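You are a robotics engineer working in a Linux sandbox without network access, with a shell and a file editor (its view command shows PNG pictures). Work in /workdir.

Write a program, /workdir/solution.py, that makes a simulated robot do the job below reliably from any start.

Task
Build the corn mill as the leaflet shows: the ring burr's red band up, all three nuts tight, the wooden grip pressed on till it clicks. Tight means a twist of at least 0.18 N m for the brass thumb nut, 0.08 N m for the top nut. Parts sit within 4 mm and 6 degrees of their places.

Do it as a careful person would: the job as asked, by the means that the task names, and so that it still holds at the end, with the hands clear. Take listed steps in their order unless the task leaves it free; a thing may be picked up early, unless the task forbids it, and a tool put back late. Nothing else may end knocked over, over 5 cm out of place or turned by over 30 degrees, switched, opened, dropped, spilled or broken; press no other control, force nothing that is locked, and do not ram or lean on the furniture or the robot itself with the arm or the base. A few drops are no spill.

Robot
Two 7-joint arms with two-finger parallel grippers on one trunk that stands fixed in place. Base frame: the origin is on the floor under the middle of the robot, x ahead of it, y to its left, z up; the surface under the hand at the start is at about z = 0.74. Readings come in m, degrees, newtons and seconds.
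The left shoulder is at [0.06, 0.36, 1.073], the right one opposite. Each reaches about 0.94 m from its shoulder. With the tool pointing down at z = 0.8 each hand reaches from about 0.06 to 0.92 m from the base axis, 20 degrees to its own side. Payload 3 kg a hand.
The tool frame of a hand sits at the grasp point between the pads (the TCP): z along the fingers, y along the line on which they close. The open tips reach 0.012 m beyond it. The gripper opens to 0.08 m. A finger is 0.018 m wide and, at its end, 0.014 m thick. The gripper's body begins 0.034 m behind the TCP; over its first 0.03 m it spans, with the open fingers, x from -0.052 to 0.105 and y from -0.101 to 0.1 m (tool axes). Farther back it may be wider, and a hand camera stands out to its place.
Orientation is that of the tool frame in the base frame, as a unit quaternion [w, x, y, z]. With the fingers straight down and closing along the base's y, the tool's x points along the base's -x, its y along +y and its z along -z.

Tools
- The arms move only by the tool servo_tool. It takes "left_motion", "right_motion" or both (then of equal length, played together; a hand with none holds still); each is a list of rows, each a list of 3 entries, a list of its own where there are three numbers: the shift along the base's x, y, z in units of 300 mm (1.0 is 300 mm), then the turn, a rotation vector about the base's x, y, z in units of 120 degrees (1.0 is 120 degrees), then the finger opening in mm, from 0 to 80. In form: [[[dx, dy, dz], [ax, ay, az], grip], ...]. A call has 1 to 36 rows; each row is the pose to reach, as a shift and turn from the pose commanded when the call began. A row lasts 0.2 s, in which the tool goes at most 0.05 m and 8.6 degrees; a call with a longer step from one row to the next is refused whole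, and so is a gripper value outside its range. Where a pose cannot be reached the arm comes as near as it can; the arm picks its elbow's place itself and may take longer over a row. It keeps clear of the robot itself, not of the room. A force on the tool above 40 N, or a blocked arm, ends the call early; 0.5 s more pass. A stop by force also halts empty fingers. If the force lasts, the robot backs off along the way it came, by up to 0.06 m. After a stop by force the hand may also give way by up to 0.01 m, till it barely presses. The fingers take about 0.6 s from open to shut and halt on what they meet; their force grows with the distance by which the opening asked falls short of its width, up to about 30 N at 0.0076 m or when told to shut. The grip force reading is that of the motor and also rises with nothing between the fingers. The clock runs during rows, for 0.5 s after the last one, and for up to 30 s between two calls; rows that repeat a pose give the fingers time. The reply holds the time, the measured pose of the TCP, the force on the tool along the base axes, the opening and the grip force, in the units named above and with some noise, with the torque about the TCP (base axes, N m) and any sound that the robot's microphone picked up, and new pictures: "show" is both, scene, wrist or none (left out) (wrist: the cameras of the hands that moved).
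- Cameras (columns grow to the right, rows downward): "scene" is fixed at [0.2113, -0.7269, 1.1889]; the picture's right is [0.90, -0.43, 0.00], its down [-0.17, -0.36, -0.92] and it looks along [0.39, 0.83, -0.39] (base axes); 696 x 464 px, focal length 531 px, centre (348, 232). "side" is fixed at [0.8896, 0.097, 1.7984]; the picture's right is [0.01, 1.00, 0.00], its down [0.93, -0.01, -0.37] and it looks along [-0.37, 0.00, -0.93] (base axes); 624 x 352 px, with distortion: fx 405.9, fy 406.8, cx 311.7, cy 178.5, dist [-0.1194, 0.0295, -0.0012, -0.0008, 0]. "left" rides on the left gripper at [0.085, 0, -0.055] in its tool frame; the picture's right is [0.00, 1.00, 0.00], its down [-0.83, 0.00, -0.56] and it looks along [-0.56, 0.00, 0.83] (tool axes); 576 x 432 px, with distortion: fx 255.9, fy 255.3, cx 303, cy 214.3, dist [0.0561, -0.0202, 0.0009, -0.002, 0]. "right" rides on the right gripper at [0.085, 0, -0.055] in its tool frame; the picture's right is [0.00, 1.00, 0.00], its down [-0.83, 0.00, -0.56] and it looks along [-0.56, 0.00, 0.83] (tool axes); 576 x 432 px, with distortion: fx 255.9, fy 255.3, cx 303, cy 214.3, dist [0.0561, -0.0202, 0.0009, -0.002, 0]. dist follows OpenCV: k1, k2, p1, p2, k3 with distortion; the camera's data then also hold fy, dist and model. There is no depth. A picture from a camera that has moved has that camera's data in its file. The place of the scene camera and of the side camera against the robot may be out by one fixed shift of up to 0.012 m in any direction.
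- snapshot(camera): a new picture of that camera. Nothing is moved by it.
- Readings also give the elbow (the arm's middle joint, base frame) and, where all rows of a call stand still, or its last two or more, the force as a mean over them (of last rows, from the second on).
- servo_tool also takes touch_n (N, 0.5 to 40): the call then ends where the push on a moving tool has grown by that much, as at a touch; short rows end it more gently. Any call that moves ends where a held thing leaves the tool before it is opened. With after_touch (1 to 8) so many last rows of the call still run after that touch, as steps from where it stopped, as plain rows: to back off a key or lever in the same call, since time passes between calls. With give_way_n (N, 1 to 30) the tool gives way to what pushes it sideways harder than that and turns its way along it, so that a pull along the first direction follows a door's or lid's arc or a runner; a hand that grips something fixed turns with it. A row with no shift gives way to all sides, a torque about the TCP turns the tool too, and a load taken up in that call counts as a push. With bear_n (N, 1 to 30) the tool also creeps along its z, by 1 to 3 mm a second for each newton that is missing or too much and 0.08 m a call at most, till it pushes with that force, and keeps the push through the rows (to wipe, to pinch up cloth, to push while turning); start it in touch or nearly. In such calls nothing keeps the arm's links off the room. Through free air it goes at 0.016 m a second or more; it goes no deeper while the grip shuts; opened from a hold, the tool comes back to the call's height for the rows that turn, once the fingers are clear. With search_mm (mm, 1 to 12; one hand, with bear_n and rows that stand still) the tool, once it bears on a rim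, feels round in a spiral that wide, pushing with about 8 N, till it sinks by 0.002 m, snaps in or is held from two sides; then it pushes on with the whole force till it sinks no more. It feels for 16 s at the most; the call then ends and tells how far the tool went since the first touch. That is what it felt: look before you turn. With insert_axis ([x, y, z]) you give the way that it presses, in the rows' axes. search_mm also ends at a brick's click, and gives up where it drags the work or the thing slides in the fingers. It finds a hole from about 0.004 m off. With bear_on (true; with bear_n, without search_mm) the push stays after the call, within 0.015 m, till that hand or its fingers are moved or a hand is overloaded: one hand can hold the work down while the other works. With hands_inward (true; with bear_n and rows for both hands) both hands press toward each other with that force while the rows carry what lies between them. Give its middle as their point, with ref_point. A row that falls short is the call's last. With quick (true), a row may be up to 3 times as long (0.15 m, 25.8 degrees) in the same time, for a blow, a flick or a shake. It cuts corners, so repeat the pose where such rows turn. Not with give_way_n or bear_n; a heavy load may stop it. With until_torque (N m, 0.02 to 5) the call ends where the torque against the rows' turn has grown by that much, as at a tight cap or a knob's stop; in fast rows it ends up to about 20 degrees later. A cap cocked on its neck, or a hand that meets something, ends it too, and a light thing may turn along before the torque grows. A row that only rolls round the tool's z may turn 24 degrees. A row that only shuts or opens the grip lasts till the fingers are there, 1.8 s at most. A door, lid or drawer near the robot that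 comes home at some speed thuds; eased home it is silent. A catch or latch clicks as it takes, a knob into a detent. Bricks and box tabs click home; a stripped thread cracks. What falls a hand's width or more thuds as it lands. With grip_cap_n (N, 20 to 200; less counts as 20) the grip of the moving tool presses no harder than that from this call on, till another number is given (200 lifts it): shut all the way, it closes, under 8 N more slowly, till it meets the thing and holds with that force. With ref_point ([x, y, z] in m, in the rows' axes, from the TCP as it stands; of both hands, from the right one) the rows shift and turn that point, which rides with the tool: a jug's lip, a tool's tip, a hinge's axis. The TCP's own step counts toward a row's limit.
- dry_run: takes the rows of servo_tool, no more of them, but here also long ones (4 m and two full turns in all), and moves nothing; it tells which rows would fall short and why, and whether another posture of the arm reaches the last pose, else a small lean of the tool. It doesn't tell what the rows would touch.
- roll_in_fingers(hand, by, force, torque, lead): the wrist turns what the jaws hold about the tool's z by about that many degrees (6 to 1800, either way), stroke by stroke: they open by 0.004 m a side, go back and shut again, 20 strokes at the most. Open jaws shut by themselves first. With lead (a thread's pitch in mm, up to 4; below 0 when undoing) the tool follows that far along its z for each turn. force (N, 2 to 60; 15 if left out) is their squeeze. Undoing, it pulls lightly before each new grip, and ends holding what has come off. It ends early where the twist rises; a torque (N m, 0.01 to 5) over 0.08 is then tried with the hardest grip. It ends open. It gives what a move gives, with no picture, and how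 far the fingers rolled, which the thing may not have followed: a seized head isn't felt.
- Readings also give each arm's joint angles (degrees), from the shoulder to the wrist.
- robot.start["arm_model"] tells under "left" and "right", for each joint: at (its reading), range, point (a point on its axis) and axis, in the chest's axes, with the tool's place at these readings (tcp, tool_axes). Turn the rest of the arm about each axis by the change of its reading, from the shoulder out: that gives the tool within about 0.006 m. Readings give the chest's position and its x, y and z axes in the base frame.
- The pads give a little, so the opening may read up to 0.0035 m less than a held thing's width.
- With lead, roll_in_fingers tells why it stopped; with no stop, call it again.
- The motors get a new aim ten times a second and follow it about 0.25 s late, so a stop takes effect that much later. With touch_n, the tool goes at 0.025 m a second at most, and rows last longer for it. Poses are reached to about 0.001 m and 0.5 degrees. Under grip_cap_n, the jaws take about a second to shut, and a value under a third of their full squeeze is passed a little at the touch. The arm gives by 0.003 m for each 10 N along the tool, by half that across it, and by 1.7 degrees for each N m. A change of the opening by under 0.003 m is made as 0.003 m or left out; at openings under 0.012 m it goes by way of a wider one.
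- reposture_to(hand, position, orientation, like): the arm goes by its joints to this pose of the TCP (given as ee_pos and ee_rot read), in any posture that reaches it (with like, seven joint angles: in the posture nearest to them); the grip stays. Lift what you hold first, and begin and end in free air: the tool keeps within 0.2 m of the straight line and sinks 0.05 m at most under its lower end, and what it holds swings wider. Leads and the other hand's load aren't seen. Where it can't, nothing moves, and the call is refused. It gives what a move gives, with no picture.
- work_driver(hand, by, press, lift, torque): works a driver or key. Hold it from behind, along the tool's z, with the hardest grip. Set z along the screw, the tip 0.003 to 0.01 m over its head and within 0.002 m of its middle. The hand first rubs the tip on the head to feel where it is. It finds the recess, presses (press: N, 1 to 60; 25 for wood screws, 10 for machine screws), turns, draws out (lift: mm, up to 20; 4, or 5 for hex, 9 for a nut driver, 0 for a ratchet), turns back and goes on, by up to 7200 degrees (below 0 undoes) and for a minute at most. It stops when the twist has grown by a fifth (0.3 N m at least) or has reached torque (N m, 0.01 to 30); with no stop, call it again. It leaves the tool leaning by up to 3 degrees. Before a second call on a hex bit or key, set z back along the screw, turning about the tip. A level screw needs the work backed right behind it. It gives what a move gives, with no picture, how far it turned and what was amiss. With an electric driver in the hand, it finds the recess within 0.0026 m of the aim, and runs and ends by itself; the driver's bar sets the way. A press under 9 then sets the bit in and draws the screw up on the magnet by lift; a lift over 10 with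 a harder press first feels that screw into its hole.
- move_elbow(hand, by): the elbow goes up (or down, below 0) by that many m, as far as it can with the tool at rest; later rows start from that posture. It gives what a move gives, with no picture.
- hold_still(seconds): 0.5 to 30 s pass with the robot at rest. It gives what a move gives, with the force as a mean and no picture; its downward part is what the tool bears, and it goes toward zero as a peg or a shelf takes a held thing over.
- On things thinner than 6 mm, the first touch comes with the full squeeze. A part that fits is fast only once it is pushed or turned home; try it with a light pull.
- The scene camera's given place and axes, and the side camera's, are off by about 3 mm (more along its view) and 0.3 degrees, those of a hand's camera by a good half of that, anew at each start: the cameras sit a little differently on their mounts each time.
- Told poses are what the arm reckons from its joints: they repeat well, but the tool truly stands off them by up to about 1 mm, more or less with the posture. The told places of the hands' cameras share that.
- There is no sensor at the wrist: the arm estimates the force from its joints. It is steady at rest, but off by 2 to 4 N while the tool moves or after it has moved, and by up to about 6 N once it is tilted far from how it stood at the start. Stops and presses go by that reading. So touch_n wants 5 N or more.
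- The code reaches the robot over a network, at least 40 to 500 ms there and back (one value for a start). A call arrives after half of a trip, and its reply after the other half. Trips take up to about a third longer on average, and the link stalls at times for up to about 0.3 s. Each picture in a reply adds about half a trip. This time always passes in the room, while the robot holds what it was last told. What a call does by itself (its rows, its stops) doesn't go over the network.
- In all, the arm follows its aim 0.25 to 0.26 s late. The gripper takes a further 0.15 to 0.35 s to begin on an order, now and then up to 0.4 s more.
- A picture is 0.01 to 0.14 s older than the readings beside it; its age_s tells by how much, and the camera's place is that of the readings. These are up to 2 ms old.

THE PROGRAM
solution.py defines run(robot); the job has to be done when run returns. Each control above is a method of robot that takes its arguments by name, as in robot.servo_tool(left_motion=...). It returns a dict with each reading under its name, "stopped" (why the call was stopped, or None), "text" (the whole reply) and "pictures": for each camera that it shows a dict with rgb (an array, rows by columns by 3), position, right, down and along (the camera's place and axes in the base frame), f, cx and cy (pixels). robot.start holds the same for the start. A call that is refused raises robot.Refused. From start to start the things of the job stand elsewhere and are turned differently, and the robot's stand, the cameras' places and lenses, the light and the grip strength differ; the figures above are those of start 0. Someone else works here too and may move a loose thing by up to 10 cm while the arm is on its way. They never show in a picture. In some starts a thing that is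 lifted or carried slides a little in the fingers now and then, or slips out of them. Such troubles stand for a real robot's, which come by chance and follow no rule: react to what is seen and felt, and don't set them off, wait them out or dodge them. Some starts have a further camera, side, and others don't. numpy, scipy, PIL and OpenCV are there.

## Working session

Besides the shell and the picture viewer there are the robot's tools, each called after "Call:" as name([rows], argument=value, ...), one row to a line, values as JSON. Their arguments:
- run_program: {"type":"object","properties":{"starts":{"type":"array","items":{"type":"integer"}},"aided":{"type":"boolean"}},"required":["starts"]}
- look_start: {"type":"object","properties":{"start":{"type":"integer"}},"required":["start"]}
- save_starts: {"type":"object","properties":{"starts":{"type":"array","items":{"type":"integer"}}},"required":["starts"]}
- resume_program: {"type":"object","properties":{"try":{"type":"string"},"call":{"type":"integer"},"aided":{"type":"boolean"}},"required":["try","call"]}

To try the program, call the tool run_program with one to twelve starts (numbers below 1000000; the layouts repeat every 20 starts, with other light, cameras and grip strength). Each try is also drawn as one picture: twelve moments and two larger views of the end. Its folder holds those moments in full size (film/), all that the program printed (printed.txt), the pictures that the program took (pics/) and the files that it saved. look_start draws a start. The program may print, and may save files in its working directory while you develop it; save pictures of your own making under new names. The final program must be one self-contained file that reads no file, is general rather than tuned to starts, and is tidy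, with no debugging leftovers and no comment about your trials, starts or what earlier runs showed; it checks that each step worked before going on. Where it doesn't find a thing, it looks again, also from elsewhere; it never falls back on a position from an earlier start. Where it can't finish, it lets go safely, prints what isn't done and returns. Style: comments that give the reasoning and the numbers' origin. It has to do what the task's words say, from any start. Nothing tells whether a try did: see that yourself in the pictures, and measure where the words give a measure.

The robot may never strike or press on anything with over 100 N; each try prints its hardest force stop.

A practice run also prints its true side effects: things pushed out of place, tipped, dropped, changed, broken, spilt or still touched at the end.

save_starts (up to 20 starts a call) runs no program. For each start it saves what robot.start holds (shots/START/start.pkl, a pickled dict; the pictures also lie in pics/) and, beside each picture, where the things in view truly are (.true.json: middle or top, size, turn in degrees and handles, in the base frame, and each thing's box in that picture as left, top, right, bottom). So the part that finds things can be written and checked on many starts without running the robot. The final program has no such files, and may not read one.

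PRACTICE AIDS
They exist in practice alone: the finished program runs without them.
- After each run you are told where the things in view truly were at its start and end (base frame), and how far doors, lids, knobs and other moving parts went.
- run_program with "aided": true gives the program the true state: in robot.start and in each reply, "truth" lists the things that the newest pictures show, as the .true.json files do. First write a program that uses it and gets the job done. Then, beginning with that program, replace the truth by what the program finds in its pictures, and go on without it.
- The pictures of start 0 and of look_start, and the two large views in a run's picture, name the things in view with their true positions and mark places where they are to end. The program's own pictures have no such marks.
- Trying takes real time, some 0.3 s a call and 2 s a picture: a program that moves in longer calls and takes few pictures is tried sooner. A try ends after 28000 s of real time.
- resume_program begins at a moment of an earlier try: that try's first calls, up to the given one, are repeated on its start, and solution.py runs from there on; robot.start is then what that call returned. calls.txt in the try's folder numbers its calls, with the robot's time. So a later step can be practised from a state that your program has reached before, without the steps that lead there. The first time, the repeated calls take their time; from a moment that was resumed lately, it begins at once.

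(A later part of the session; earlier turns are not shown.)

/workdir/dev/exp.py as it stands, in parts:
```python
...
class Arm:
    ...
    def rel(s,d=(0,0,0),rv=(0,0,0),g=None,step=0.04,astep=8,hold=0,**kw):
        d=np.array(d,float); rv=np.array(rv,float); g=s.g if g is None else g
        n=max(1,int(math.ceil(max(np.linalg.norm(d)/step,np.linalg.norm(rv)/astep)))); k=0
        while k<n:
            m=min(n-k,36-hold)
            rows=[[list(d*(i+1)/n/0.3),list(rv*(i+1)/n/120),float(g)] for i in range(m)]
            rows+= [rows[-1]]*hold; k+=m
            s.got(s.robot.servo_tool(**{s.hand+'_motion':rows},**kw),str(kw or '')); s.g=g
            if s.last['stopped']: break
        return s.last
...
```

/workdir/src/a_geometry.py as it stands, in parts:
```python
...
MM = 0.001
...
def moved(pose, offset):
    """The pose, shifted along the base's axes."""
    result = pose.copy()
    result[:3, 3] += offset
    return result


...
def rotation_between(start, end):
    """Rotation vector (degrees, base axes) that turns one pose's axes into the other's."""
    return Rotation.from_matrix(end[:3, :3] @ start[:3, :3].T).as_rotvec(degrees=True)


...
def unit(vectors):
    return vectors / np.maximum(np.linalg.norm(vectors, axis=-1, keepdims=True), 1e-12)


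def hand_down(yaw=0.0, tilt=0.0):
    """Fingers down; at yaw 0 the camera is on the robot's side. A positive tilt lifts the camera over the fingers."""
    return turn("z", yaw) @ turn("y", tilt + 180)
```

View /workdir/start0/pics/000_scene.png

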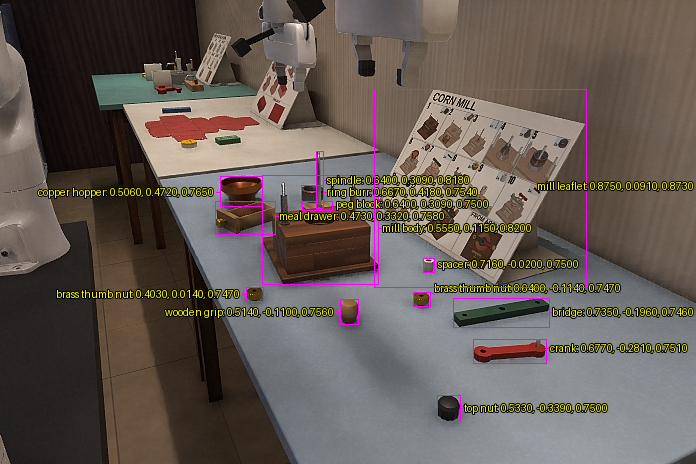

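```bash
cd /workdir; ls shots/0 shots/0/pics; python3 -c "
import json,glob
for f in sorted(glob.glob('shots/0/**/*scene*.true.json',recursive=True)):
    d=json.load(open(f))
    for t in (d if isinstance(d,list) else d.get('things',d)): print(t)
import pickle
s=pickle.load(open('shots/0/start.pkl','rb'))
for k,v in s.items():
    if k not in('pictures','text'): print(k,v)
print(s['text'])
print({k:(v if k!='rgb' else v.shape) for k,v in s['pictures']['left'].items()})
"; head -c 3000 all_true.txt; cat runs/005_start15/notes.txt | cut -c1-400 | head -60
```

```text
shots/0:
pics
start.pkl

shots/0/pics:
000_left.json
000_left.png
000_left.true.json
000_right.json
000_right.png
000_right.true.json
000_scene.json
000_scene.png
000_scene.true.json
000_side.json
000_side.png
000_side.true.json
{'name': 'mill body', 'centre': [0.555, 0.115, 0.82], 'size': [0.176, 0.185, 0.161], 'yaw': 174.0, 'tilt': 0, 'foot_top_z': [0.74, 0.901], 'box': [262, 175, 378, 284]}
{'name': 'meal drawer', 'centre': [0.473, 0.332, 0.758], 'size': [0.072, 0.13, 0.036], 'yaw': -72.0, 'tilt': 0, 'foot_top_z': [0.74, 0.776], 'box': [215, 201, 275, 234]}
{'name': 'spindle', 'centre': [0.64, 0.309, 0.818], 'size': [0.016, 0.016, 0.143], 'yaw': -86.0, 'tilt': 0, 'foot_top_z': [0.746, 0.889], 'box': [316, 151, 323, 208]}
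{'name': 'cone burr', 'centre': [0.687, 0.221, 0.754], 'size': [0.037, 0.037, 0.029], 'yaw': -90.0, 'tilt': 0, 'foot_top_z': [0.74, 0.769]}
{'name': 'ring burr', 'centre': [0.667, 0.418, 0.754], 'size': [0.054, 0.054, 0.028], 'yaw': -93.0, 'tilt': 0, 'foot_top_z': [0.74, 0.768], 'box': [301, 185, 323, 203]}
{'name': 'copper hopper', 'centre': [0.506, 0.472, 0.765], 'size': [0.098, 0.098, 0.051], 'yaw': 157.0, 'tilt': 0, 'foot_top_z': [0.74, 0.791], 'box': [220, 176, 262, 206]}
{'name': 'bridge', 'centre': [0.735, -0.196, 0.746], 'size': [0.156, 0.022, 0.012], 'yaw': 172.0, 'tilt': 0, 'foot_top_z': [0.74, 0.752], 'box': [453, 298, 549, 327]}
{'name': 'spacer', 'centre': [0.716, -0.02, 0.75], 'size': [0.019, 0.019, 0.02], 'yaw': 178.0, 'tilt': 0, 'foot_top_z': [0.74, 0.76], 'box': [423, 258, 434, 272]}
{'name': 'crank', 'centre': [0.677, -0.281, 0.751], 'size': [0.1, 0.024, 0.022], 'yaw': -18.0, 'tilt': 0, 'foot_top_z': [0.74, 0.762], 'box': [473, 339, 546, 363]}
{'name': 'brass thumb nut', 'centre': [0.64, -0.114, 0.747], 'size': [0.026, 0.026, 0.015], 'yaw': -38.0, 'tilt': 0, 'foot_top_z': [0.74, 0.755], 'box': [413, 292, 430, 306]}
{'name': 'brass thumb nut', 'centre': [0.403, 0.014, 0.747], 'size': [0.026, 0.026, 0.015], 'yaw': -115.0, 'tilt': 0, 'foot_top_z': [0.74, 0.755], 'box': [246, 287, 263, 301]}
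{'name': 'top nut', 'centre': [0.533, -0.339, 0.75], 'size': [0.026, 0.026, 0.02], 'yaw': 128.0, 'tilt': 0, 'foot_top_z': [0.74, 0.76], 'box': [437, 395, 460, 421]}
{'name': 'wooden grip', 'centre': [0.514, -0.11, 0.756], 'size': [0.028, 0.028, 0.033], 'yaw': -75.0, 'tilt': 0, 'foot_top_z': [0.74, 0.773], 'box': [340, 299, 358, 324]}
{'name': 'peg block', 'centre': [0.64, 0.309, 0.75], 'size': [0.06, 0.06, 0.021], 'yaw': -86.0, 'tilt': 0, 'foot_top_z': [0.74, 0.761], 'box': [302, 201, 332, 210]}
{'name': 'mill leaflet', 'centre': [0.875, 0.091, 0.873], 'size': [0.42, 0.193, 0.265], 'yaw': -89.0, 'tilt': 0, 'foot_top_z': [0.74, 1.005], 'box': [374, 89, 586, 287]}
stopped None
t 0.0
left_ee_pos [0.576, 0.2936, 1.0409]
left_ee_rot [0.0, 0.0, 1.0, 0.0]
left_contact_force [0.0, 0.0, 0.0]
left_torque [0.0, 0.0, 0.0]
left_gripper_width 0.0801
left_gripper_force 0.0
left_joint angles [4.7, -2.8, 2.7, 126.5, 0.2, 56.3, 7.2]
left_elbow [0.126, 0.351, 1.393]
right_ee_pos [0.5159, -0.1948, 1.1162]
right_ee_rot [0.0, 0.0, 1.0, 0.0]
right_contact_force [0.0, 0.0, 0.0]
right_torque [0.0, 0.0, 0.0]
right_gripper_width 0.0801
right_gripper_force 0.0
right_joint angles [12.1, -12.7, 7.3, 125.9, 1.7, 66.7, 18.5]
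right_elbow [0.0679, -0.3478, 1.3992]
chest position [0.0, 0.0001, 1.073]
chest axes [[1.0, 0.0, 0.0], [0.0, 1.0, 0.0], [0.0, 0.0, 1.0]]
arm_model {'left': {'at': [4.65, -2.78, 2.67, 126.54, 0.16, 56.26, 7.24], 'range': [[-164.0, 164.0], [-99.0, 99.0], [-164.0, 164.0], [6.0, 174.0], [-164.0, 164.0], [-33.0, 179.0], [-209.0, 119.0]], 'point': [[0.06, 0.36, 0.0], [0.06, 0.36, 0.0], [0.0447, 0.3612, 0.3156], [0.1265, 0.3507, 0.3196], [0.4886, 0.3045, 0.1748], [0.4886, 0.3045, 0.1748], [0.5759, 0.2934, 0.0678]], 'axis': [[0.0, 0.0, -1.0], [0.0811, 0.9967, 0.0], [0.0483, -0.0039, -0.9988], [0.1274, 0.9918, 0.0023], [-0.8247, 0.1047, 0.5557], [0.1259, 0.992, -0.0001], [0.0003, 0.0001, 1.0]], 'slides': [False, False, False, False, False, False, False], 'tcp': [0.5759, 0.2934, -0.0322], 'tool_axes': [[-1.0, -0.0002, 0.0003], [-0.0002, 1.0, -0.0001], [-0.0003, -0.0001, -1.0]]}, 'right': {'at': [12.11, -12.73, 7.29, 125.93, 1.75, 66.69, 18.53], 'range': [[-164.0, 164.0], [-99.0, 99.0], [-164.0, 164.0], [6.0, 174.0], [-164.0, 164.0], [-33.0, 179.0], [-209.0, 119.0]], 'point': [[0.06, -0.36, 0.0], [0.06, -0.36, 0.0], [-0.0081, -0.3746, 0.3082], [0.0678, -0.3476, 0.3263], [0.4323, -0.2228, 0.2502], [0.4323, -0.2228, 0.2502], [0.5158, -0.1948, 0.1432]], 'axis': [[0.0, 0.0, 1.0], [-0.2097, 0.9778, 0.0], [-0.2155, -0.0462, 0.9754], [-0.329, 0.9439, -0.028], [0.8709, 0.2919, -0.3954], [-0.3177, 0.9482, 0.0001], [0.0003, 0.0002, -1.0]], 'slides': [False, False, False, False, False, False, False], 'tcp': [0.5158, -0.1948, 0.0432], 'tool_axes': [[-1.0, 0.0001, -0.0003], [0.0001, 1.0, 0.0002], [0.0003, 0.0002, -1.0]]}}
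t: 0.0
left_ee_pos: [0.576, 0.2936, 1.0409]
left_ee_rot: [0.0, 0.0, 1.0, 0.0]
left_contact_force: [0.0, 0.0, 0.0]
left_torque: [0.0, 0.0, 0.0]
left_gripper_width: 0.0801
left_gripper_force: 0.0
left_joint angles: [4.7, -2.8, 2.7, 126.5, 0.2, 56.3, 7.2]
left_elbow: [0.126, 0.351, 1.393]
right_ee_pos: [0.5159, -0.1948, 1.1162]
right_ee_rot: [0.0, 0.0, 1.0, 0.0]
right_contact_force: [0.0, 0.0, 0.0]
right_torque: [0.0, 0.0, 0.0]
right_gripper_width: 0.0801
right_gripper_force: 0.0
right_joint angles: [12.1, -12.7, 7.3, 125.9, 1.7, 66.7, 18.5]
right_elbow: [0.0679, -0.3478, 1.3992]
chest position: [0.0, 0.0001, 1.073]
chest axes: [[1.0, 0.0, 0.0], [0.0, 1.0, 0.0], [0.0, 0.0, 1.0]]
{'position': array([0.4899, 0.2924, 1.0952]), 'right': array([-2.e-03,  1.e+00, -8.e-04]), 'down': array([0.8273, 0.002 , 0.5617]), 'along': array([ 5.617e-01,  4.000e-04, -8.273e-01]), 'f': 255.9, 'cx': 303.0, 'cy': 214.3, 'fy': 255.3, 'dist': array([ 0.0561, -0.0202,  0.0009, -0.002 ,  0.    ]), 'model': 'radial', 'age_s': 0.032, 'rgb': (432, 576, 3)}
--- 0 4
   brass thumb nut [0.403, 0.014, 0.747] [0.026, 0.026, 0.015] -115.0 0 [0.74, 0.755] 
   brass thumb nut [0.64, -0.114, 0.747] [0.026, 0.026, 0.015] -38.0 0 [0.74, 0.755] 
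   bridge [0.735, -0.196, 0.746] [0.156, 0.022, 0.012] 172.0 0 [0.74, 0.752] 
   cone burr [0.687, 0.221, 0.754] [0.037, 0.037, 0.029] -90.0 0 [0.74, 0.769] 
   copper hopper [0.506, 0.472, 0.765] [0.098, 0.098, 0.051] 157.0 0 [0.74, 0.791] 
   crank [0.677, -0.281, 0.751] [0.1, 0.024, 0.022] -18.0 0 [0.74, 0.762] 
   meal drawer [0.473, 0.332, 0.758] [0.072, 0.13, 0.036] -72.0 0 [0.74, 0.776] 
   mill body [0.555, 0.115, 0.82] [0.176, 0.185, 0.161] 174.0 0 [0.74, 0.901] 
   mill leaflet [0.875, 0.091, 0.873] [0.42, 0.193, 0.265] -89.0 0 [0.74, 1.005] 
   peg block [0.64, 0.309, 0.75] [0.06, 0.06, 0.021] -86.0 0 [0.74, 0.761] 
   ring burr [0.667, 0.418, 0.754] [0.054, 0.054, 0.028] -93.0 0 [0.74, 0.768] 
   spacer [0.716, -0.02, 0.75] [0.019, 0.019, 0.02] 178.0 0 [0.74, 0.76] 
   spindle [0.64, 0.309, 0.818] [0.016, 0.016, 0.143] -86.0 0 [0.746, 0.889] 
   top nut [0.533, -0.339, 0.75] [0.026, 0.026, 0.02] 128.0 0 [0.74, 0.76] 
   wooden grip [0.514, -0.11, 0.756] [0.028, 0.028, 0.033] -75.0 0 [0.74, 0.773] 
--- 1 4
   brass thumb nut [0.309, 0.127, 0.747] [0.026, 0.026, 0.015] 132.0 0 [0.74, 0.755] 
   brass thumb nut [0.315, -0.11, 0.747] [0.026, 0.026, 0.015] -178.0 0 [0.74, 0.755] 
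   bridge [0.529, -0.229, 0.746] [0.156, 0.022, 0.012] 9.0 0 [0.74, 0.752] 
   cone burr [0.424, 0.468, 0.754] [0.037, 0.037, 0.029] 38.0 0 [0.74, 0.769] 
   copper hopper [0.293, 0.437, 0.765] [0.098, 0.098, 0.051] 152.0 0 [0.74, 0.791] 
   crank [0.296, 0.033, 0.751] [0.1, 0.024, 0.022] 138.0 0 [0.74, 0.762] 
   meal drawer [0.293, 0.251, 0.758] [0.072, 0.13, 0.036] 83.0 0 [0.74, 0.776] 
   mill body [0.458, 0.007, 0.82] [0.176, 0.185, 0.161] -91.0 0 [0.74, 0.901] 
   mill leaflet [0.764, 0.002, 0.873] [0.42, 0.193, 0.265] -85.0 0 [0.74, 1.005] 
   peg block [0.486, 0.219, 0.75] [0.06, 0.06, 0.021] -90.0 0 [0.74, 0.761] 
   ring burr [0.581, 0.278, 0.754] [0.054, 0.054, 0.028] 139.0 0 [0.74, 0.768] 
   spacer [0.53, 0.142, 0.75] [0.019, 0.019, 0.02] -107.0 0 [0.74, 0.76] 
   spindle [0.486, 0.219, 0.818] [0.016, 0.016, 0.143] -90.0 0 [0.746, 0.889] 
   top nut [0.609, -0.16, 0.75] [0.026, 0.026, 0.02] 163.0 0 [0.74, 0.76] 
   wooden grip [0.404, -0.208, 0.756] [0.028, 0.028, 0.033] -22.0 0 [0.74, 0.773] 
--- 2 4
   brass thumb nut [0.242, -0.05, 0.747] [0.026, 0.026, 0.015] -37.0 0 [0.74, 0.755] 
   brass thumb nut [0.454, -0.264, 0.747] [0.026, 0.026, 0.015] 28.0 0 [0.74, 0.755] 
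   bridge [0.57, -0.27, 0.746] [0.156, 0.022, 0.012] -148.0 0 [0.74, 0.752] 
   cone burr [0.504, 0.263, 0.754] [0.037, 0.037, 0.029] 67.0 0 [0.74, 0.769] 
   copper hopper [0.379, 0.322, 0.765] [0.098, 0.098, 0.051] 179.0 0 [0.74, 0.791] 
   crank [0.392, -0.173, 0.751] [0.1, 0.024, 0.022] -179.0 0 [0.74, 0.762] 
   meal drawer [0.339, 0.179, 0.758] [0.072, 0.13, 0.036] -71.0 0 [0.74, 0.776] 
   mill body [ right t 2.4 p [ 0.3994 -0.5001  1.0995] F [ 0.3  0.  -0.3] T [-0.04 -0.04  0.  ] w 0.08 0.0 q [ -5. -35. -15. 147.  -9.  68. -14.] 
 left t 5.2 p [0.3561 0.2478 0.9296] F [ 0.  -1.6 -0.1] T [0.13 0.01 0.24] w 0.08 0.0 q [ 56. -41. -48. 174. -62.  37.  67.] 
 left t 6.0 p [0.3562 0.2482 0.9161] F [-0.6 -0.6 -0.4] T [-0.1  -0.06  0.03] w 0.08 0.2 q [ 58. -37. -50. 174. -66.  34.  69.] ["left hand out of reach, approached as far as the arm can: row 1 (row 1: the arm would meet the robot's body; short by 0.007 m and 0.0 degrees)"]
 left t 6.8 p [0.3562 0.2484 0.916 ] F [-0.6 -0.7  0. ] T [-0.07 -0.09  0.08] w 0.08 0.1 q [ 58. -37. -50. 174. -66.  34.  69.] ["left hand out of reach, approached as far as the arm can: row 1 (row 1: the arm would meet the robot's body; short by 0.031 m and 0.0 degrees)"]
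 left t 7.7 p [0.3562 0.2485 0.916 ] F [-0.7 -0.6  0. ] T [-0.1  -0.11  0.09] w 0.08 0.1 q [ 58. -37. -50. 174. -66.  34.  69.] ["left hand out of reach, approached as far as the arm can: row 1 (row 1: the arm would meet the robot's body; short by 0.019 m and 0.0 degrees)"]
 left t 9.7 p [0.3562 0.2485 0.9155] F [-1.5 -1.4 -0.3] T [ 0.06 -0.15  0.13] w 0.0 27.1 q [ 58. -37. -50. 174. -66.  34.  69.] 
 left t 12.1 p [0.4032 0.0761 0.8805] F [-1.5 -1.3 -0.6] T [ 0.04 -0.2   0.01] w 0.0 27.1 q [ 85.   3. -47. 154. -30.  13.  64.] 
 left t 14.2 p [0.4023 0.0748 0.7878] F [-0.6 -1.4 -1. ] T [ 0.13 -0.11  0.16] w 0.0 27.4 q [ 72.  23. -29. 152. -10.  -3.  52.] 
 left t 15.0 p [0.4024 0.0759 0.7876] F [-0.9 -1.4 -1.5] T [ 0.18 -0.14  0.21] w 0.0 27.1 q [ 72.  23. -29. 152. -10.  -3.  52.] 
   TRUTH {'name': 'meal drawer', 'centre': [0.374, 0.249, 0.758], 'size': [0.072, 0.13, 0.036], 'yaw': -88.0, 'tilt': 0, 'foot_top_z': [0.74, 0.776]}
 left t 16.1 p [0.4025 0.0755 0.7798] F [-0.9  0.1  0. ] T [-0.06 -0.02  0.14] w 0.0 26.8 q [ 70.  24. -28. 152. -10.  -4.  52.] 
{'touch_n': 8} left t 19.4 p [0.4689 0.072  0.7793] F [-1.2 -0.6  0.2] T [-0.04 -0.12  0.  ] w 0.0 27.1 q [ 57.  27. -20. 142. -10.  -0.  47.] 
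   TRUTH {'name': 'meal drawer', 'centre': [0.374, 0.249, 0.758], 'size': [0.072, 0.13, 0.036], 'yaw': -88.0, 'tilt': 0, 'foot_top_z': [0.74, 0.776]}
   TRUTH {'name': 'mill body', 'centre': [0.529, 0.069, 0.82], 'size': [0.176, 0.185, 0.161], 'yaw': -93.0, 'tilt': 0, 'foot_top_z': [0.74, 0.901]}
 left t 21.6 p [0.469  0.072  0.7794] F [-1.1 -0.7  0.1] T [-0.03 -0.12  0.01] w 0.0797 0.1 q [ 57.  27. -20. 142. -10.  -0.  47.] 
 left t 22.6 p [0.4491 0.0739 0.8241] F [-0.1 -1.2 -1.5] T [ 0.07 -0.04  0.11] w 0.0797 0.1 q [ 64.  18. -27. 148. -12.   4.  49.] 
 left t 24.7 p [0.4489 0.0734 0.8241] F [-0.1 -0.7 -0.7] T [-0.06 -0.08  0.15] w 0.0 27.1 q [ 64.  18. -27. 147. -12.   4.  49.] 
 left t 25.5 p [0.4243 0.0741 0.8247] F [-0.2 -1.3 -1.1] T [ 0.08 -0.01  0.08] w 0.0 27.1 q [ 71.  16. -32. 151. -15.   3.  53.] 
 left t 26.6 p [0.4247 0.0752 0.7803] F [-0.4 -0.9  0.2] T [0.09 0.05 0.29] w 0.0 27.1 q [ 65.  25. -25. 149. -12.  -3.  52.] 
{'touch_n': 7} left t 28.8 p [0.4636 0.0719 0.7801] F [-0.5 -0.7 -0.4] T [-0.01 -0.13  0.12] w 0.0 27.4 q [ 57.  27. -20. 143. -12.  -1.  49.] 
   TRUTH {'name': 'meal drawer', 'centre': [0.374, 0.249, 0.758], 'size': [0.072, 0.13, 0.036], 'yaw': -88.0, 'tilt': 0, 'foot_top_z': [0.74, 0.776]}
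   TRUTH {'name': 'mill body', 'centre': [0.529, 0.069, 0.82], 'size': [0.176, 0.185, 0.161], 'yaw': -93.0, 'tilt': 0, 'foot_top_z': [0.74, 0.901]}
 left t 29.7 p [0.4444 0.0733 0.7802] F [-1.8 -1.8 -0.1] T [ 0.15 -0.17  0.13] w 0.0 27.2 q [ 61.  26. -23. 146. -12.  -2.  51.] 
 left t 31.7 p [0.4431 0.0737 1.0296] F [ 0.2 -1.1 -0.9] T [ 0.03 -0.02 -0.05] w 0.0 26.8 q [ 70. -16. -31. 144. -26.  41.  54.] 
 left t 33.1 p [0.5052 0.2155 1.0307] F [-1.5 -0.3 -0.2] T [-0.1  -0.17  0.06] w 0.04 0.1 q [ 68. -16. -49. 137. -15.  55.  17.] 
 left t 34.7 p [0.5055 0.2158 0.9109] F [-0.9  0.5 -0.6] T [-0.13 -0.18  0.09] w 0.04 0.1 q [ 71.   3. -52. 143.   4.  35.   3.] 
 left t 35.5 p [0.5045 0.2161 0.9109] F [-1.3 -0.4 -0.9] T [ 0.05 -0.12  0.05] w 0.04 0.1 q [ 71.   3. -52. 143.   4.  35.   3.] 
 left t 36.7 p [0.5054 0.2164 0.8611] F [-0.4 -0.2 -0.2] T [-0.06 -0.09  0.22] w 0.04 0.1 q [ 68.  14. -48. 143.  22.  29. -10.] 
 left t 38.5 p [0.5054 0.216  0.8611] F [ 0.   0.1 -0.6] T [-0.03 -0.06  0.14] w 0.0074 34.7 q [ 68.  14. -48. 143.  22.  29. -10.] 
 left t 40.0 p [0.5049 0.2161 0.9011] F [-0.5 -0.5 -2. ] T [ 0.03 -0.15 -0.06] w 0.0074 35.0 q [ 73.   6. -54. 144.   8.  33.   0.] 
   TRUTH {'name': 'spindle', 'centre': [0.504, 0.216, 0.857], 'size': [0.016, 0.016, 0.143], 'yaw': -102.0, 'tilt': 0, 'foot_top_z': [0.786, 0.929]}
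   TRUTH {'name': 'peg block', 'centre': [0.504, 0.216, 0.75], 'size': [0.06, 0.06, 0.021], 'yaw': -102.0, 'tilt': 0, 'foot_top_z': [0.74, 0.761]}
 left t 41.5 p [0.5054 0.2159 1.0303] F [-1.6 -0.2 -1.3] T [-0.01 -0.13 -0.02] w 0.0074 34.9 q [ 71. -18. -52. 137. -17.  55.  19.] 
 left t 42.9 p [0.5514 0.068  1.0291] F [-0.6  0.5 -1.6] T [-0.13 -0.07  0.05] w 0.0074 35.4 q [ 77.   9. -48. 117.   8.  57.  22.] 
 left t 44.0 p [0.5513 0.0677 0.9558] F [ 0.9 -0.1 -0.8] T [0.07 0.03 0.1 ] w 0.0074 34.4 q [ 76.  17. -47. 121.  17.  48.  16.] 
 left t 44.8 p [0.552  0.0675 0.9548] F [ 0.4 -0.4 -1.3] T [0.05 0.05 0.04] w 0.0074 35.1 q [ 76.  18. -47. 120.  17.  49.  16.] 
   TRUTH {'name': 'spindle', 'centre': [0.551, 0.068, 0.911], 'size': [0.016, 0.016, 0.143], 'yaw': -93.0, 'tilt': 0, 'foot_top_z': [0.84, 0.983]}
 right t 47.9 p [ 0.5059 -0.0717  1.0596] F [-0.4 -0.6  0.4] T [-0.04 -0.13  0.08] w 0.08 0.0 q [ 36. -11.  -3. 142.  23.  24. -34.] ['right hand out of reach, approached as far as the arm can: row 12 (row 12: the arm would meet the other arm; short by 0.031 m and 4.0 degrees)']
 right t 52.1 p [ 0.5202 -0.0086  0.9818] F [-1.2 -1.5  1.3] T [-0.04 -0.07  0.11] w 0.08 0.0 q [ 134.  -36. -105.  134.  -74.   12.   32.] ['stops so far: 1, the hardest at 47 N', 'stopped in row 7 (right hand): the force on the tool passed its limit at 47 N (the readings are from after the stop) (hand on the other arm); the commanded pose is now the measured one']
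 right t 53.1 p [0.527  0.009  0.9655] F [-2.7 -0.9  0.9] T [-0.09 -0.27  0.15] w 0.08 0.1 q [ 141.  -39. -110.  130.  -76.   12.   31.] ['stops so far: 2, the hardest at 47 N', 'stopped in row 2 (left hand): the force on the tool passed its limit at 44 N (the readings are from after the stop) (hand on the other arm); the commanded pose is now the measured one']
 right t 54.6 p [ 0.4775 -0.0915  1.0153] F [-1.5  1.3  0.7] T [-0.28 -0.1  -0.06] w 0.08 0.0 q [102. -42. -82. 149. -66.  18.  16.] ['stops so far: 2, the hardest at 47 N']
 left t 55.9 p [0.559  0.0918 0.9239] F [-2.7 -0.3  4.3] T [ 0.05 -0.04  0.04] w 0.0075 34.6 q [ 70.  22. -44. 120.  22.  50.  15.] ['stops so far: 3, the hardest at 47 N', 'stopped in row 3 (left hand): the force on the tool passed its limit at 46 N (the readings are from after the stop); the commanded pose is now the measured one']
{'touch_n': 6} left t 57.1 p [0.5593 0.0914 0.9241] F [-0.6 -1.5  1.3] T [-0.2  -0.23  0.19] w 0.0074 35.1 q [ 70.  22. -44. 120.  22.  50.  15.] ['stops so far: 3, the hardest at 47 N', "stopped in row 3 (left hand): the force on the tool changed by as much as was asked; the commanded pose now lies on the row's line, as far along as the tool got"]
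   TRUTH {'name': 'spindle', 'centre': [0.552, 0.091, 0.882], 'size': [0.016, 0.016, 0.143], 'yaw': -86.0, 'tilt': 8, 'foot_top_z': [0.81, 0.954]}
 left t 58.8 p [0.5593 0.0928 0.9225] F [-1.5  0.5 -1.2] T [-0.15 -0.2   0.15] w 0.0403 0.1 q [ 70.  22. -44. 120.  22.  50.  14.] ['stops so far: 3, the hardest at 47 N']
 left t 59.8 p [0.5588 0.0924 0.9822] F [-1.3 -1.2 -0.8] T [ 0.18 -0.16  0.09] w 0.0403 0.1 q [ 72.  15. -46. 118.  15.  56.  19.] ['stops so far: 3, the hardest at 47 N']
   TRUTH {'name': 'spindle', 'centre': [0.645, 0.103, 0.747], 'size': [0.016, 0.016, 0.143], 'yaw': -169.0, 'tilt': 93, 'foot_top_z': [0.735, 0.76]}
   TRUTH {'name': 'mill body', 'centre': [0.529, 0.069, 0.82], 'size': [0.176, 0.185, 0.161], 'yaw': -93.0, 'tilt': 0, 'foot_top_z': [0.74, 0.901]}
```

```bash
cd /workdir; python3 - <<'E'
import re,ast,numpy as np
L={};cur=None
for l in open('all_true.txt'):
    if l.startswith('---'): cur=int(l.split()[1]); L[cur]=[]; continue
    m=re.match(r'\s+(.*?) (\[.*?\]) (\[.*?\]) (\S+)',l)
    L[cur].append((m[1],np.array(ast.literal_eval(m[2])),np.array(ast.literal_eval(m[3])),float(m[4])))
import pickle; pickle.dump(L,open('dev/layouts.pkl','wb'))
for s,ts in L.items():
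    b=[t for t in ts if t[0]=='mill body'][0]; a=np.radians(b[3]); ex=np.array([np.cos(a),np.sin(a)]); ey=np.array([-ex[1],ex[0]]); o=b[1][:2]+0.0225*ey
    out=[]
    for n,c,sz,y in ts:
        d=[np.hypot(c[0]-.06,c[1]-k*.36) for k in(1,-1)]
        if min(d)<0.34: out.append('%s near %.2f/%.2f'%(n,min(d),max(d)))
        p=c[:2]-o; u,v=p@ex*1000,p@ey*1000
        if n!='mill body' and abs(u)<36+sz[:2].max()*500+5 and -200-sz[:2].max()*500<v<0: out.append('FRONT %s (%d,%d)'%(n,u,v))
    print(s,len(ts),b[3],out)
E
```

```text
0 15 174.0 ['FRONT meal drawer (104,-229)', 'FRONT peg block (-64,-224)']
1 15 -91.0 ['copper hopper near 0.25/0.83', 'FRONT crank (-23,-184)', 'meal drawer near 0.26/0.65']
2 15 -91.0 ['FRONT brass thumb nut (43,-185)', 'copper hopper near 0.32/0.75', 'meal drawer near 0.33/0.61', 'spacer near 0.27/0.54', 'top nut near 0.24/0.68']
3 14 84.0 ['FRONT spacer (46,-150)', 'wooden grip near 0.34/0.83']
4 15 -95.0 ['brass thumb nut near 0.33/0.52', 'FRONT brass thumb nut (-37,-209)', 'meal drawer near 0.28/0.75', 'top nut near 0.29/0.59']
5 15 -84.0 ['brass thumb nut near 0.33/0.48', 'copper hopper near 0.24/0.82', 'meal drawer near 0.27/0.65', 'top nut near 0.31/0.71']
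6 15 -88.0 ['brass thumb nut near 0.32/0.54', 'copper hopper near 0.27/0.73', 'FRONT spacer (-39,-199)', 'top nut near 0.25/0.72', 'wooden grip near 0.29/0.63']
7 15 1.0 ['copper hopper near 0.33/0.83', 'FRONT wooden grip (-53,-149)']
8 15 -90.0 ['brass thumb nut near 0.26/0.69', 'brass thumb nut near 0.32/0.64', 'bridge near 0.30/0.78', 'copper hopper near 0.28/0.76', 'FRONT crank (4,-176)', 'spacer near 0.27/0.56']
9 15 177.0 ['copper hopper near 0.23/0.78', 'meal drawer near 0.31/0.55', 'FRONT peg block (59,-189)', 'spacer near 0.29/0.54', 'top nut near 0.31/0.74', 'wooden grip near 0.31/0.83']
10 15 116.0 ['copper hopper near 0.25/0.73', 'meal drawer near 0.30/0.60', 'FRONT mill leaflet (-217,-277)', 'top nut near 0.24/0.69', 'wooden grip near 0.31/0.63']
11 15 -103.0 ['brass thumb nut near 0.29/0.61', 'brass thumb nut near 0.25/0.78', 'copper hopper near 0.31/0.71', 'crank near 0.31/0.54', 'FRONT meal drawer (-78,-264)', 'top nut near 0.33/0.75', 'wooden grip near 0.26/0.84']
12 15 -91.0 ['brass thumb nut near 0.31/0.71']
13 14 -108.0 []
14 15 -90.0 ['FRONT cone burr (46,-206)', 'copper hopper near 0.22/0.81', 'wooden grip near 0.33/0.65']
15 15 -93.0 ['meal drawer near 0.33/0.69', 'FRONT top nut (34,-179)']
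16 15 -90.0 ['copper hopper near 0.31/0.83', 'FRONT crank (2,-190)', 'ring burr near 0.27/0.56', 'spacer near 0.27/0.52']
17 15 -92.0 ['copper hopper near 0.26/0.75', 'crank near 0.30/0.84', 'FRONT meal drawer (-75,-228)', 'wooden grip near 0.27/0.58']
18 15 -2.0 ['meal drawer near 0.27/0.79', 'FRONT mill leaflet (243,-129)', 'spacer near 0.33/0.60', 'FRONT top nut (-26,-173)']
19 15 -76.0 ['FRONT brass thumb nut (-14,-184)', 'copper hopper near 0.28/0.83', 'spacer near 0.26/0.65', 'top nut near 0.30/0.57']
```

```bash
cd /workdir; cat > src/c_arms.py <<'E'


# ---------------------------------------------------------------- the arms

class Kinematics:
    """One arm's geometry, from the axes that the robot tells. Joint angles are in radians; all works on batches."""

    def __init__(self, model, chest):
        self.at = np.radians(model["at"])
        self.low, self.high = np.radians(model["range"]).T
        self.points = np.array(model["point"]) + chest
        self.axes = unit(np.array(model["axis"], float))
        self.cross = np.array([np.cross(np.eye(3), axis) for axis in self.axes])
        self.tool = moved(np.eye(4), np.array(model["tcp"]) + chest)
        self.tool[:3, :3] = Rotation.from_matrix(np.array(model["tool_axes"]).T).as_matrix()

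    def chain(self, joints):
        """The tool's pose, and each joint's point and axis."""
        angle = (np.atleast_2d(joints) - self.at)[..., None, None]
        steps = np.tile(np.eye(4), angle.shape[:2] + (1, 1))
        steps[..., :3, :3] += np.sin(angle) * self.cross + (1 - np.cos(angle)) * (self.cross @ self.cross)
        steps[..., :3, 3] = self.points - (steps[..., :3, :3] @ self.points[..., None])[..., 0]
        for joint in range(1, 7):
            steps[:, joint] = steps[:, joint - 1] @ steps[:, joint]
        points = (steps[..., :3, :3] @ self.points[..., None])[..., 0] + steps[..., :3, 3]
        return steps[:, 6] @ self.tool, points, (steps[..., :3, :3] @ self.axes[..., None])[..., 0]

    def jacobian(self, joints):
        """The tool's pose and how it follows the joints; a radian of turn weighs like 0.3 m."""
        tool, points, axes = self.chain(joints)
        return tool, np.concatenate([np.cross(axes, tool[:, None, :3, 3] - points), 0.3 * axes], 2).transpose(0, 2, 1)

    def solve(self, poses, seeds, rounds=25, relax=0.0):
        """Damped least squares. With relax, the spare freedom takes the joints off their limits."""
        joints = np.array(seeds, float)
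        middle, half = (self.high + self.low) / 2, (self.high - self.low) / 2
        for count in range(rounds):
            tool, jacobian = self.jacobian(joints)
            twist = Rotation.from_matrix(poses[:, :3, :3] @ tool[:, :3, :3].transpose(0, 2, 1)).as_rotvec()
            error = np.c_[poses[:, :3, 3] - tool[:, :3, 3], 0.3 * twist]
            wish = -((joints - middle) / half) ** 7 * relax * (count < rounds - 6)
            rest = error[..., None] - jacobian @ wish[..., None]
            back = jacobian.transpose(0, 2, 1)
            change = wish + (back @ np.linalg.solve(jacobian @ back + 1e-4 * np.eye(6), rest))[..., 0]
            change /= np.maximum(1, np.abs(change).max(1) / 0.35)[:, None]
            joints = np.clip(joints + change, self.low, self.high)
        return joints, np.linalg.norm(error, axis=1) < 1 * MM

    def strain(self, joints):
        """How awkward postures are: near a joint's limit, a singularity or the arm's own links. About 0 is easy."""
        joints = np.atleast_2d(joints)
        room = np.degrees(np.minimum(joints - self.low, self.high - joints))
        tool, jacobian = self.jacobian(joints)
        weakest = np.linalg.svd(jacobian, compute_uv=False)[:, -1]
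        return ((np.maximum(0, 1 - room / 22) ** 2).sum(1) * 6 + np.maximum(0, 1 - weakest / 0.09) ** 2 * 8
                + 0.35 * joints[:, 2] ** 2 + 0.2 * joints[:, 4] ** 2)

    def postures(self, poses):
        """The easiest posture for each pose and its strain (infinite where there is none)."""
        poses = np.array(poses)
        away = poses[:, :3, 3] - self.points[0]
        bearing = np.arctan2(away[:, 1], away[:, 0]) * np.sign(self.axes[0, 2])
        # The search starts with the elbow up or swung to either side, and the last joint wound either way.
        seeds = np.radians([[swing, 15, -swing, 130, 0, 45, roll] for swing in (0, -55, 55) for roll in (-140, 40)])
        seeds = (seeds[:, None] + bearing[:, None] * np.eye(7)[0]).reshape(-1, 7)
        joints, reached = self.solve(np.tile(poses, (6, 1, 1)), np.clip(seeds, self.low, self.high), 45, 0.5)
        strain = np.where(reached, self.strain(joints), np.inf).reshape(6, -1)
        best, index = strain.argmin(0), np.arange(len(poses))
        return joints.reshape(6, -1, 7)[best, index], strain[best, index]

    def links(self, joints):
        """Centres of the balls that wrap the arm from its shoulder to its wrist."""
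        points = self.chain(joints)[1]
        share = np.linspace(0, 1, 6)[:, None]
        return np.concatenate([points[:, None, a] + share * (points[:, None, b] - points[:, None, a])
                               for a, b in ((1, 2), (3, 4))], 1)


class Arm:
    """One arm with its hand. All moves are worked out from the measured pose."""

    def __init__(self, robot, side, readings):
        self.robot, self.side, self.readings = robot, side, readings
        self.kinematics = Kinematics(robot.start["arm_model"][side], np.array(robot.start["chest position"]))
        self.grip = 80.0  # the opening asked for, mm
        self.held = None  # the part in the fingers
        self.in_hand = None  # its pose in the tool's axes

    def reading(self, name):
        return np.array(self.readings[f"{self.side}_{name}"], float)

    @property
    def pose(self):
        pose = moved(np.eye(4), self.reading("ee_pos"))
        pose[:3, :3] = Rotation.from_quat(np.roll(self.reading("ee_rot"), -1)).as_matrix()
        return pose

    @property
    def joints(self):
        return np.radians(self.reading("joint angles"))

    @property
    def opening(self):
        return float(self.reading("gripper_width")) / MM

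    def call(self, control, **arguments):
        reply = getattr(self.robot, control)(**arguments)
        self.readings.update(reply)
        return reply

    def servo(self, rows, **options):
        """Rows of (shift in m, rotation vector in degrees). Tells why the call was stopped, if it was."""
        motion = [[list(offset / 0.3), list(twist / 120), float(self.grip)] for offset, twist in rows]
        return self.call("servo_tool", **{f"{self.side}_motion": motion}, **options)["stopped"]

    def move(self, target, step=40.0, **options):
        """Goes straight to a pose, by `step` mm a row (0.2 s)."""
        offset, twist = target[:3, 3] - self.pose[:3, 3], rotation_between(self.pose, target)
        count = max(1, math.ceil(max(np.linalg.norm(offset) / MM / step, np.linalg.norm(twist) / min(8, step))))
        for done in range(0, count, 36):
            shares = np.arange(1, min(36, count - done) + 1) / count
            stopped = self.servo([(offset * share, twist * share) for share in shares], **options)
            if stopped:
                return stopped
        return None

    def stay(self, rows=1, **options):
        return self.servo([(np.zeros(3), np.zeros(3))] * rows, **options)

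    def set_grip(self, opening, **options):
        self.grip = min(80.0, opening)
        self.stay(2, **options)

    def reposture(self, joints):
        pose = self.kinematics.chain(joints)[0][0]
        orientation = np.roll(Rotation.from_matrix(pose[:3, :3]).as_quat(), 1)
        return self.call("reposture_to", hand=self.side, position=list(pose[:3, 3]), orientation=list(orientation),
                         like=list(np.degrees(joints)))["stopped"]
E
cat > dev/t7.py <<'E'
import pickle,time,sys
exec(open('src/a_geometry.py').read()+open('src/b_shapes.py').read()+open('src/c_arms.py').read())
np.set_printoptions(suppress=True,precision=2,linewidth=200)
s=pickle.load(open('shots/0/start.pkl','rb'))
K=Kinematics(s['arm_model']['left'],np.array(s['chest position']))
for z in (0.77,0.86,0.95):
  for r in (0.22,0.25,0.28,0.31,0.34,0.5,0.76,0.8,0.84):
    P=[moved(hand_down(y,0),[0.06+r,0.36,z]) for y in range(0,360,45)]
    t=time.time(); q,c=K.postures(P); k=c.argmin()
    print(z,r,c,np.degrees(q[k]).round(),np.linalg.svd(K.jacobian(q[k])[1],compute_uv=False)[0,-1].round(3),round(time.time()-t,2))
print(K.chain(np.radians(s['right_joint angles']))[0])
E
python3 dev/t7.py
```

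```text
0.77 0.22 [  inf  4.99  6.92 11.6   6.92  7.96   inf   inf] [   0.   17.  -13.  158. -144.   -6. -182.] 0.033 0.06
0.77 0.25 [7.65 3.85 5.56 7.37 5.55 6.84 8.09 9.11] [   8.   20.  -18.  153. -142.  -10. -182.] 0.039 0.06
0.77 0.28 [5.48 6.72 6.3  5.33 6.28 4.75 5.62 6.18] [-62.  19.  41. 164. -85.  13. -73.] 0.041 0.05
0.77 0.31 [3.44 5.02 4.47 2.87 4.62 2.83 3.63 4.14] [-68.  25.  48. 160. -81.  18. -77.] 0.053 0.06
0.77 0.34 [1.97 3.56 2.95 1.3  3.02 1.51 2.1  2.6 ] [ 72.  31. -54. 156.  80.  25.  79.] 0.069 0.06
0.77 0.5 [0.   0.   0.09 0.69 0.1  0.   0.01 0.03] [  -3.   27.    2.  135.   -3.   18. -133.] 0.101 0.07
0.77 0.76 [0.2  0.2  0.28 3.83 0.27 0.2  0.2  0.22] [  -1.   62.    2.   66.   -2.   52. -134.] 0.076 0.06
0.77 0.8 [6.09 6.11 6.26  inf 6.28 6.14 6.11 6.11] [-1. 80.  2. 33. -2. 68.  0.] 0.012 0.07
0.77 0.84 [inf inf inf inf inf inf inf inf] [-0. 83.  0. 26. -0. 69.  0.] 0.002 0.05
0.86 0.22 [inf inf inf inf inf inf inf inf] [-26. -49.  57. 174.  62.  46. -33.] 0.099 0.05
0.86 0.25 [inf inf inf inf inf inf inf inf] [-17. -28.  31. 174.  33.  27. -20.] 0.108 0.07
0.86 0.28 [5.51 5.57 5.51 5.37 5.51 5.48 5.5  5.52] [  60.  -63.  -85.  170.  -81.   64. -175.] 0.112 0.06
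0.86 0.31 [3.62 3.75 3.59 3.34 3.59 3.56 3.62 3.66] [  67.  -60.  -87.  165.  -79.   62. -175.] 0.122 0.06
0.86 0.34 [2.91 2.9  2.43 2.01 2.43 2.25 2.9  2.91] [  73.  -58.  -89.  160.  -78.   61. -175.] 0.132 0.06
0.86 0.5 [0.   0.   0.02 0.92 0.02 0.   0.   0.01] [  -2.   13.    2.  138.   -1.   29. -134.] 0.108 0.06
0.86 0.76 [0.12 0.11 0.18 3.25 0.18 0.11 0.12 0.13] [  -0.   53.    0.   69.   -0.   58. -135.] 0.079 0.06
0.86 0.8 [3.17 3.17 3.23  inf 3.23 3.18 3.18 3.19] [-2. 67.  4. 43. -4. 70.  1.] 0.033 0.07
0.86 0.84 [inf inf inf inf inf inf inf inf] [ 0. 75. -0. 28.  0. 76.  0.] 0.003 0.07
0.95 0.22 [inf inf inf inf inf inf inf inf] [-24. -70.  38. 174.  38.  68. -25.] 0.123 0.07
0.95 0.25 [ inf  inf  inf 6.58  inf  inf  inf  inf] [  50.  -80.  -63.  174.  -62.   83. -180.] 0.116 0.07
0.95 0.28 [4.41 4.47 4.39 4.13 4.39 4.39 4.41 4.42] [  57.  -76.  -66.  169.  -64.   81. -179.] 0.131 0.06
0.95 0.31 [2.66 2.77 2.66 2.42 2.66 2.64 2.66 2.69] [  63.  -73.  -69.  164.  -65.   79. -178.] 0.143 0.06
0.95 0.34 [1.49 1.57 1.48 1.34 1.48 1.47 1.5  1.52] [  69.  -70.  -72.  158.  -66.   78. -177.] 0.153 0.07
0.95 0.5 [0.   0.   0.01 1.23 0.01 0.   0.   0.  ] [   0.    2.   -0.  136.   -0.   42. -135.] 0.137 0.07
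0.95 0.76 [0.25 0.25 0.31 3.66 0.3  0.25 0.25 0.27] [  -1.   47.    2.   66.   -2.   67. -134.] 0.074 0.07
0.95 0.8 [4.97 4.97 5.02  inf 5.03 4.99 4.99 5.  ] [-2. 64.  4. 36. -4. 80.  1.] 0.019 0.07
0.95 0.84 [inf inf inf inf inf inf inf inf] [ 0. 68. -0. 28.  0. 82. -0.] 0.003 0.06
[[[-1.    0.    0.    0.52]
  [ 0.    1.    0.    0.19]
  [-0.    0.   -1.    1.12]
  [ 0.    0.    0.    1.  ]]]
```

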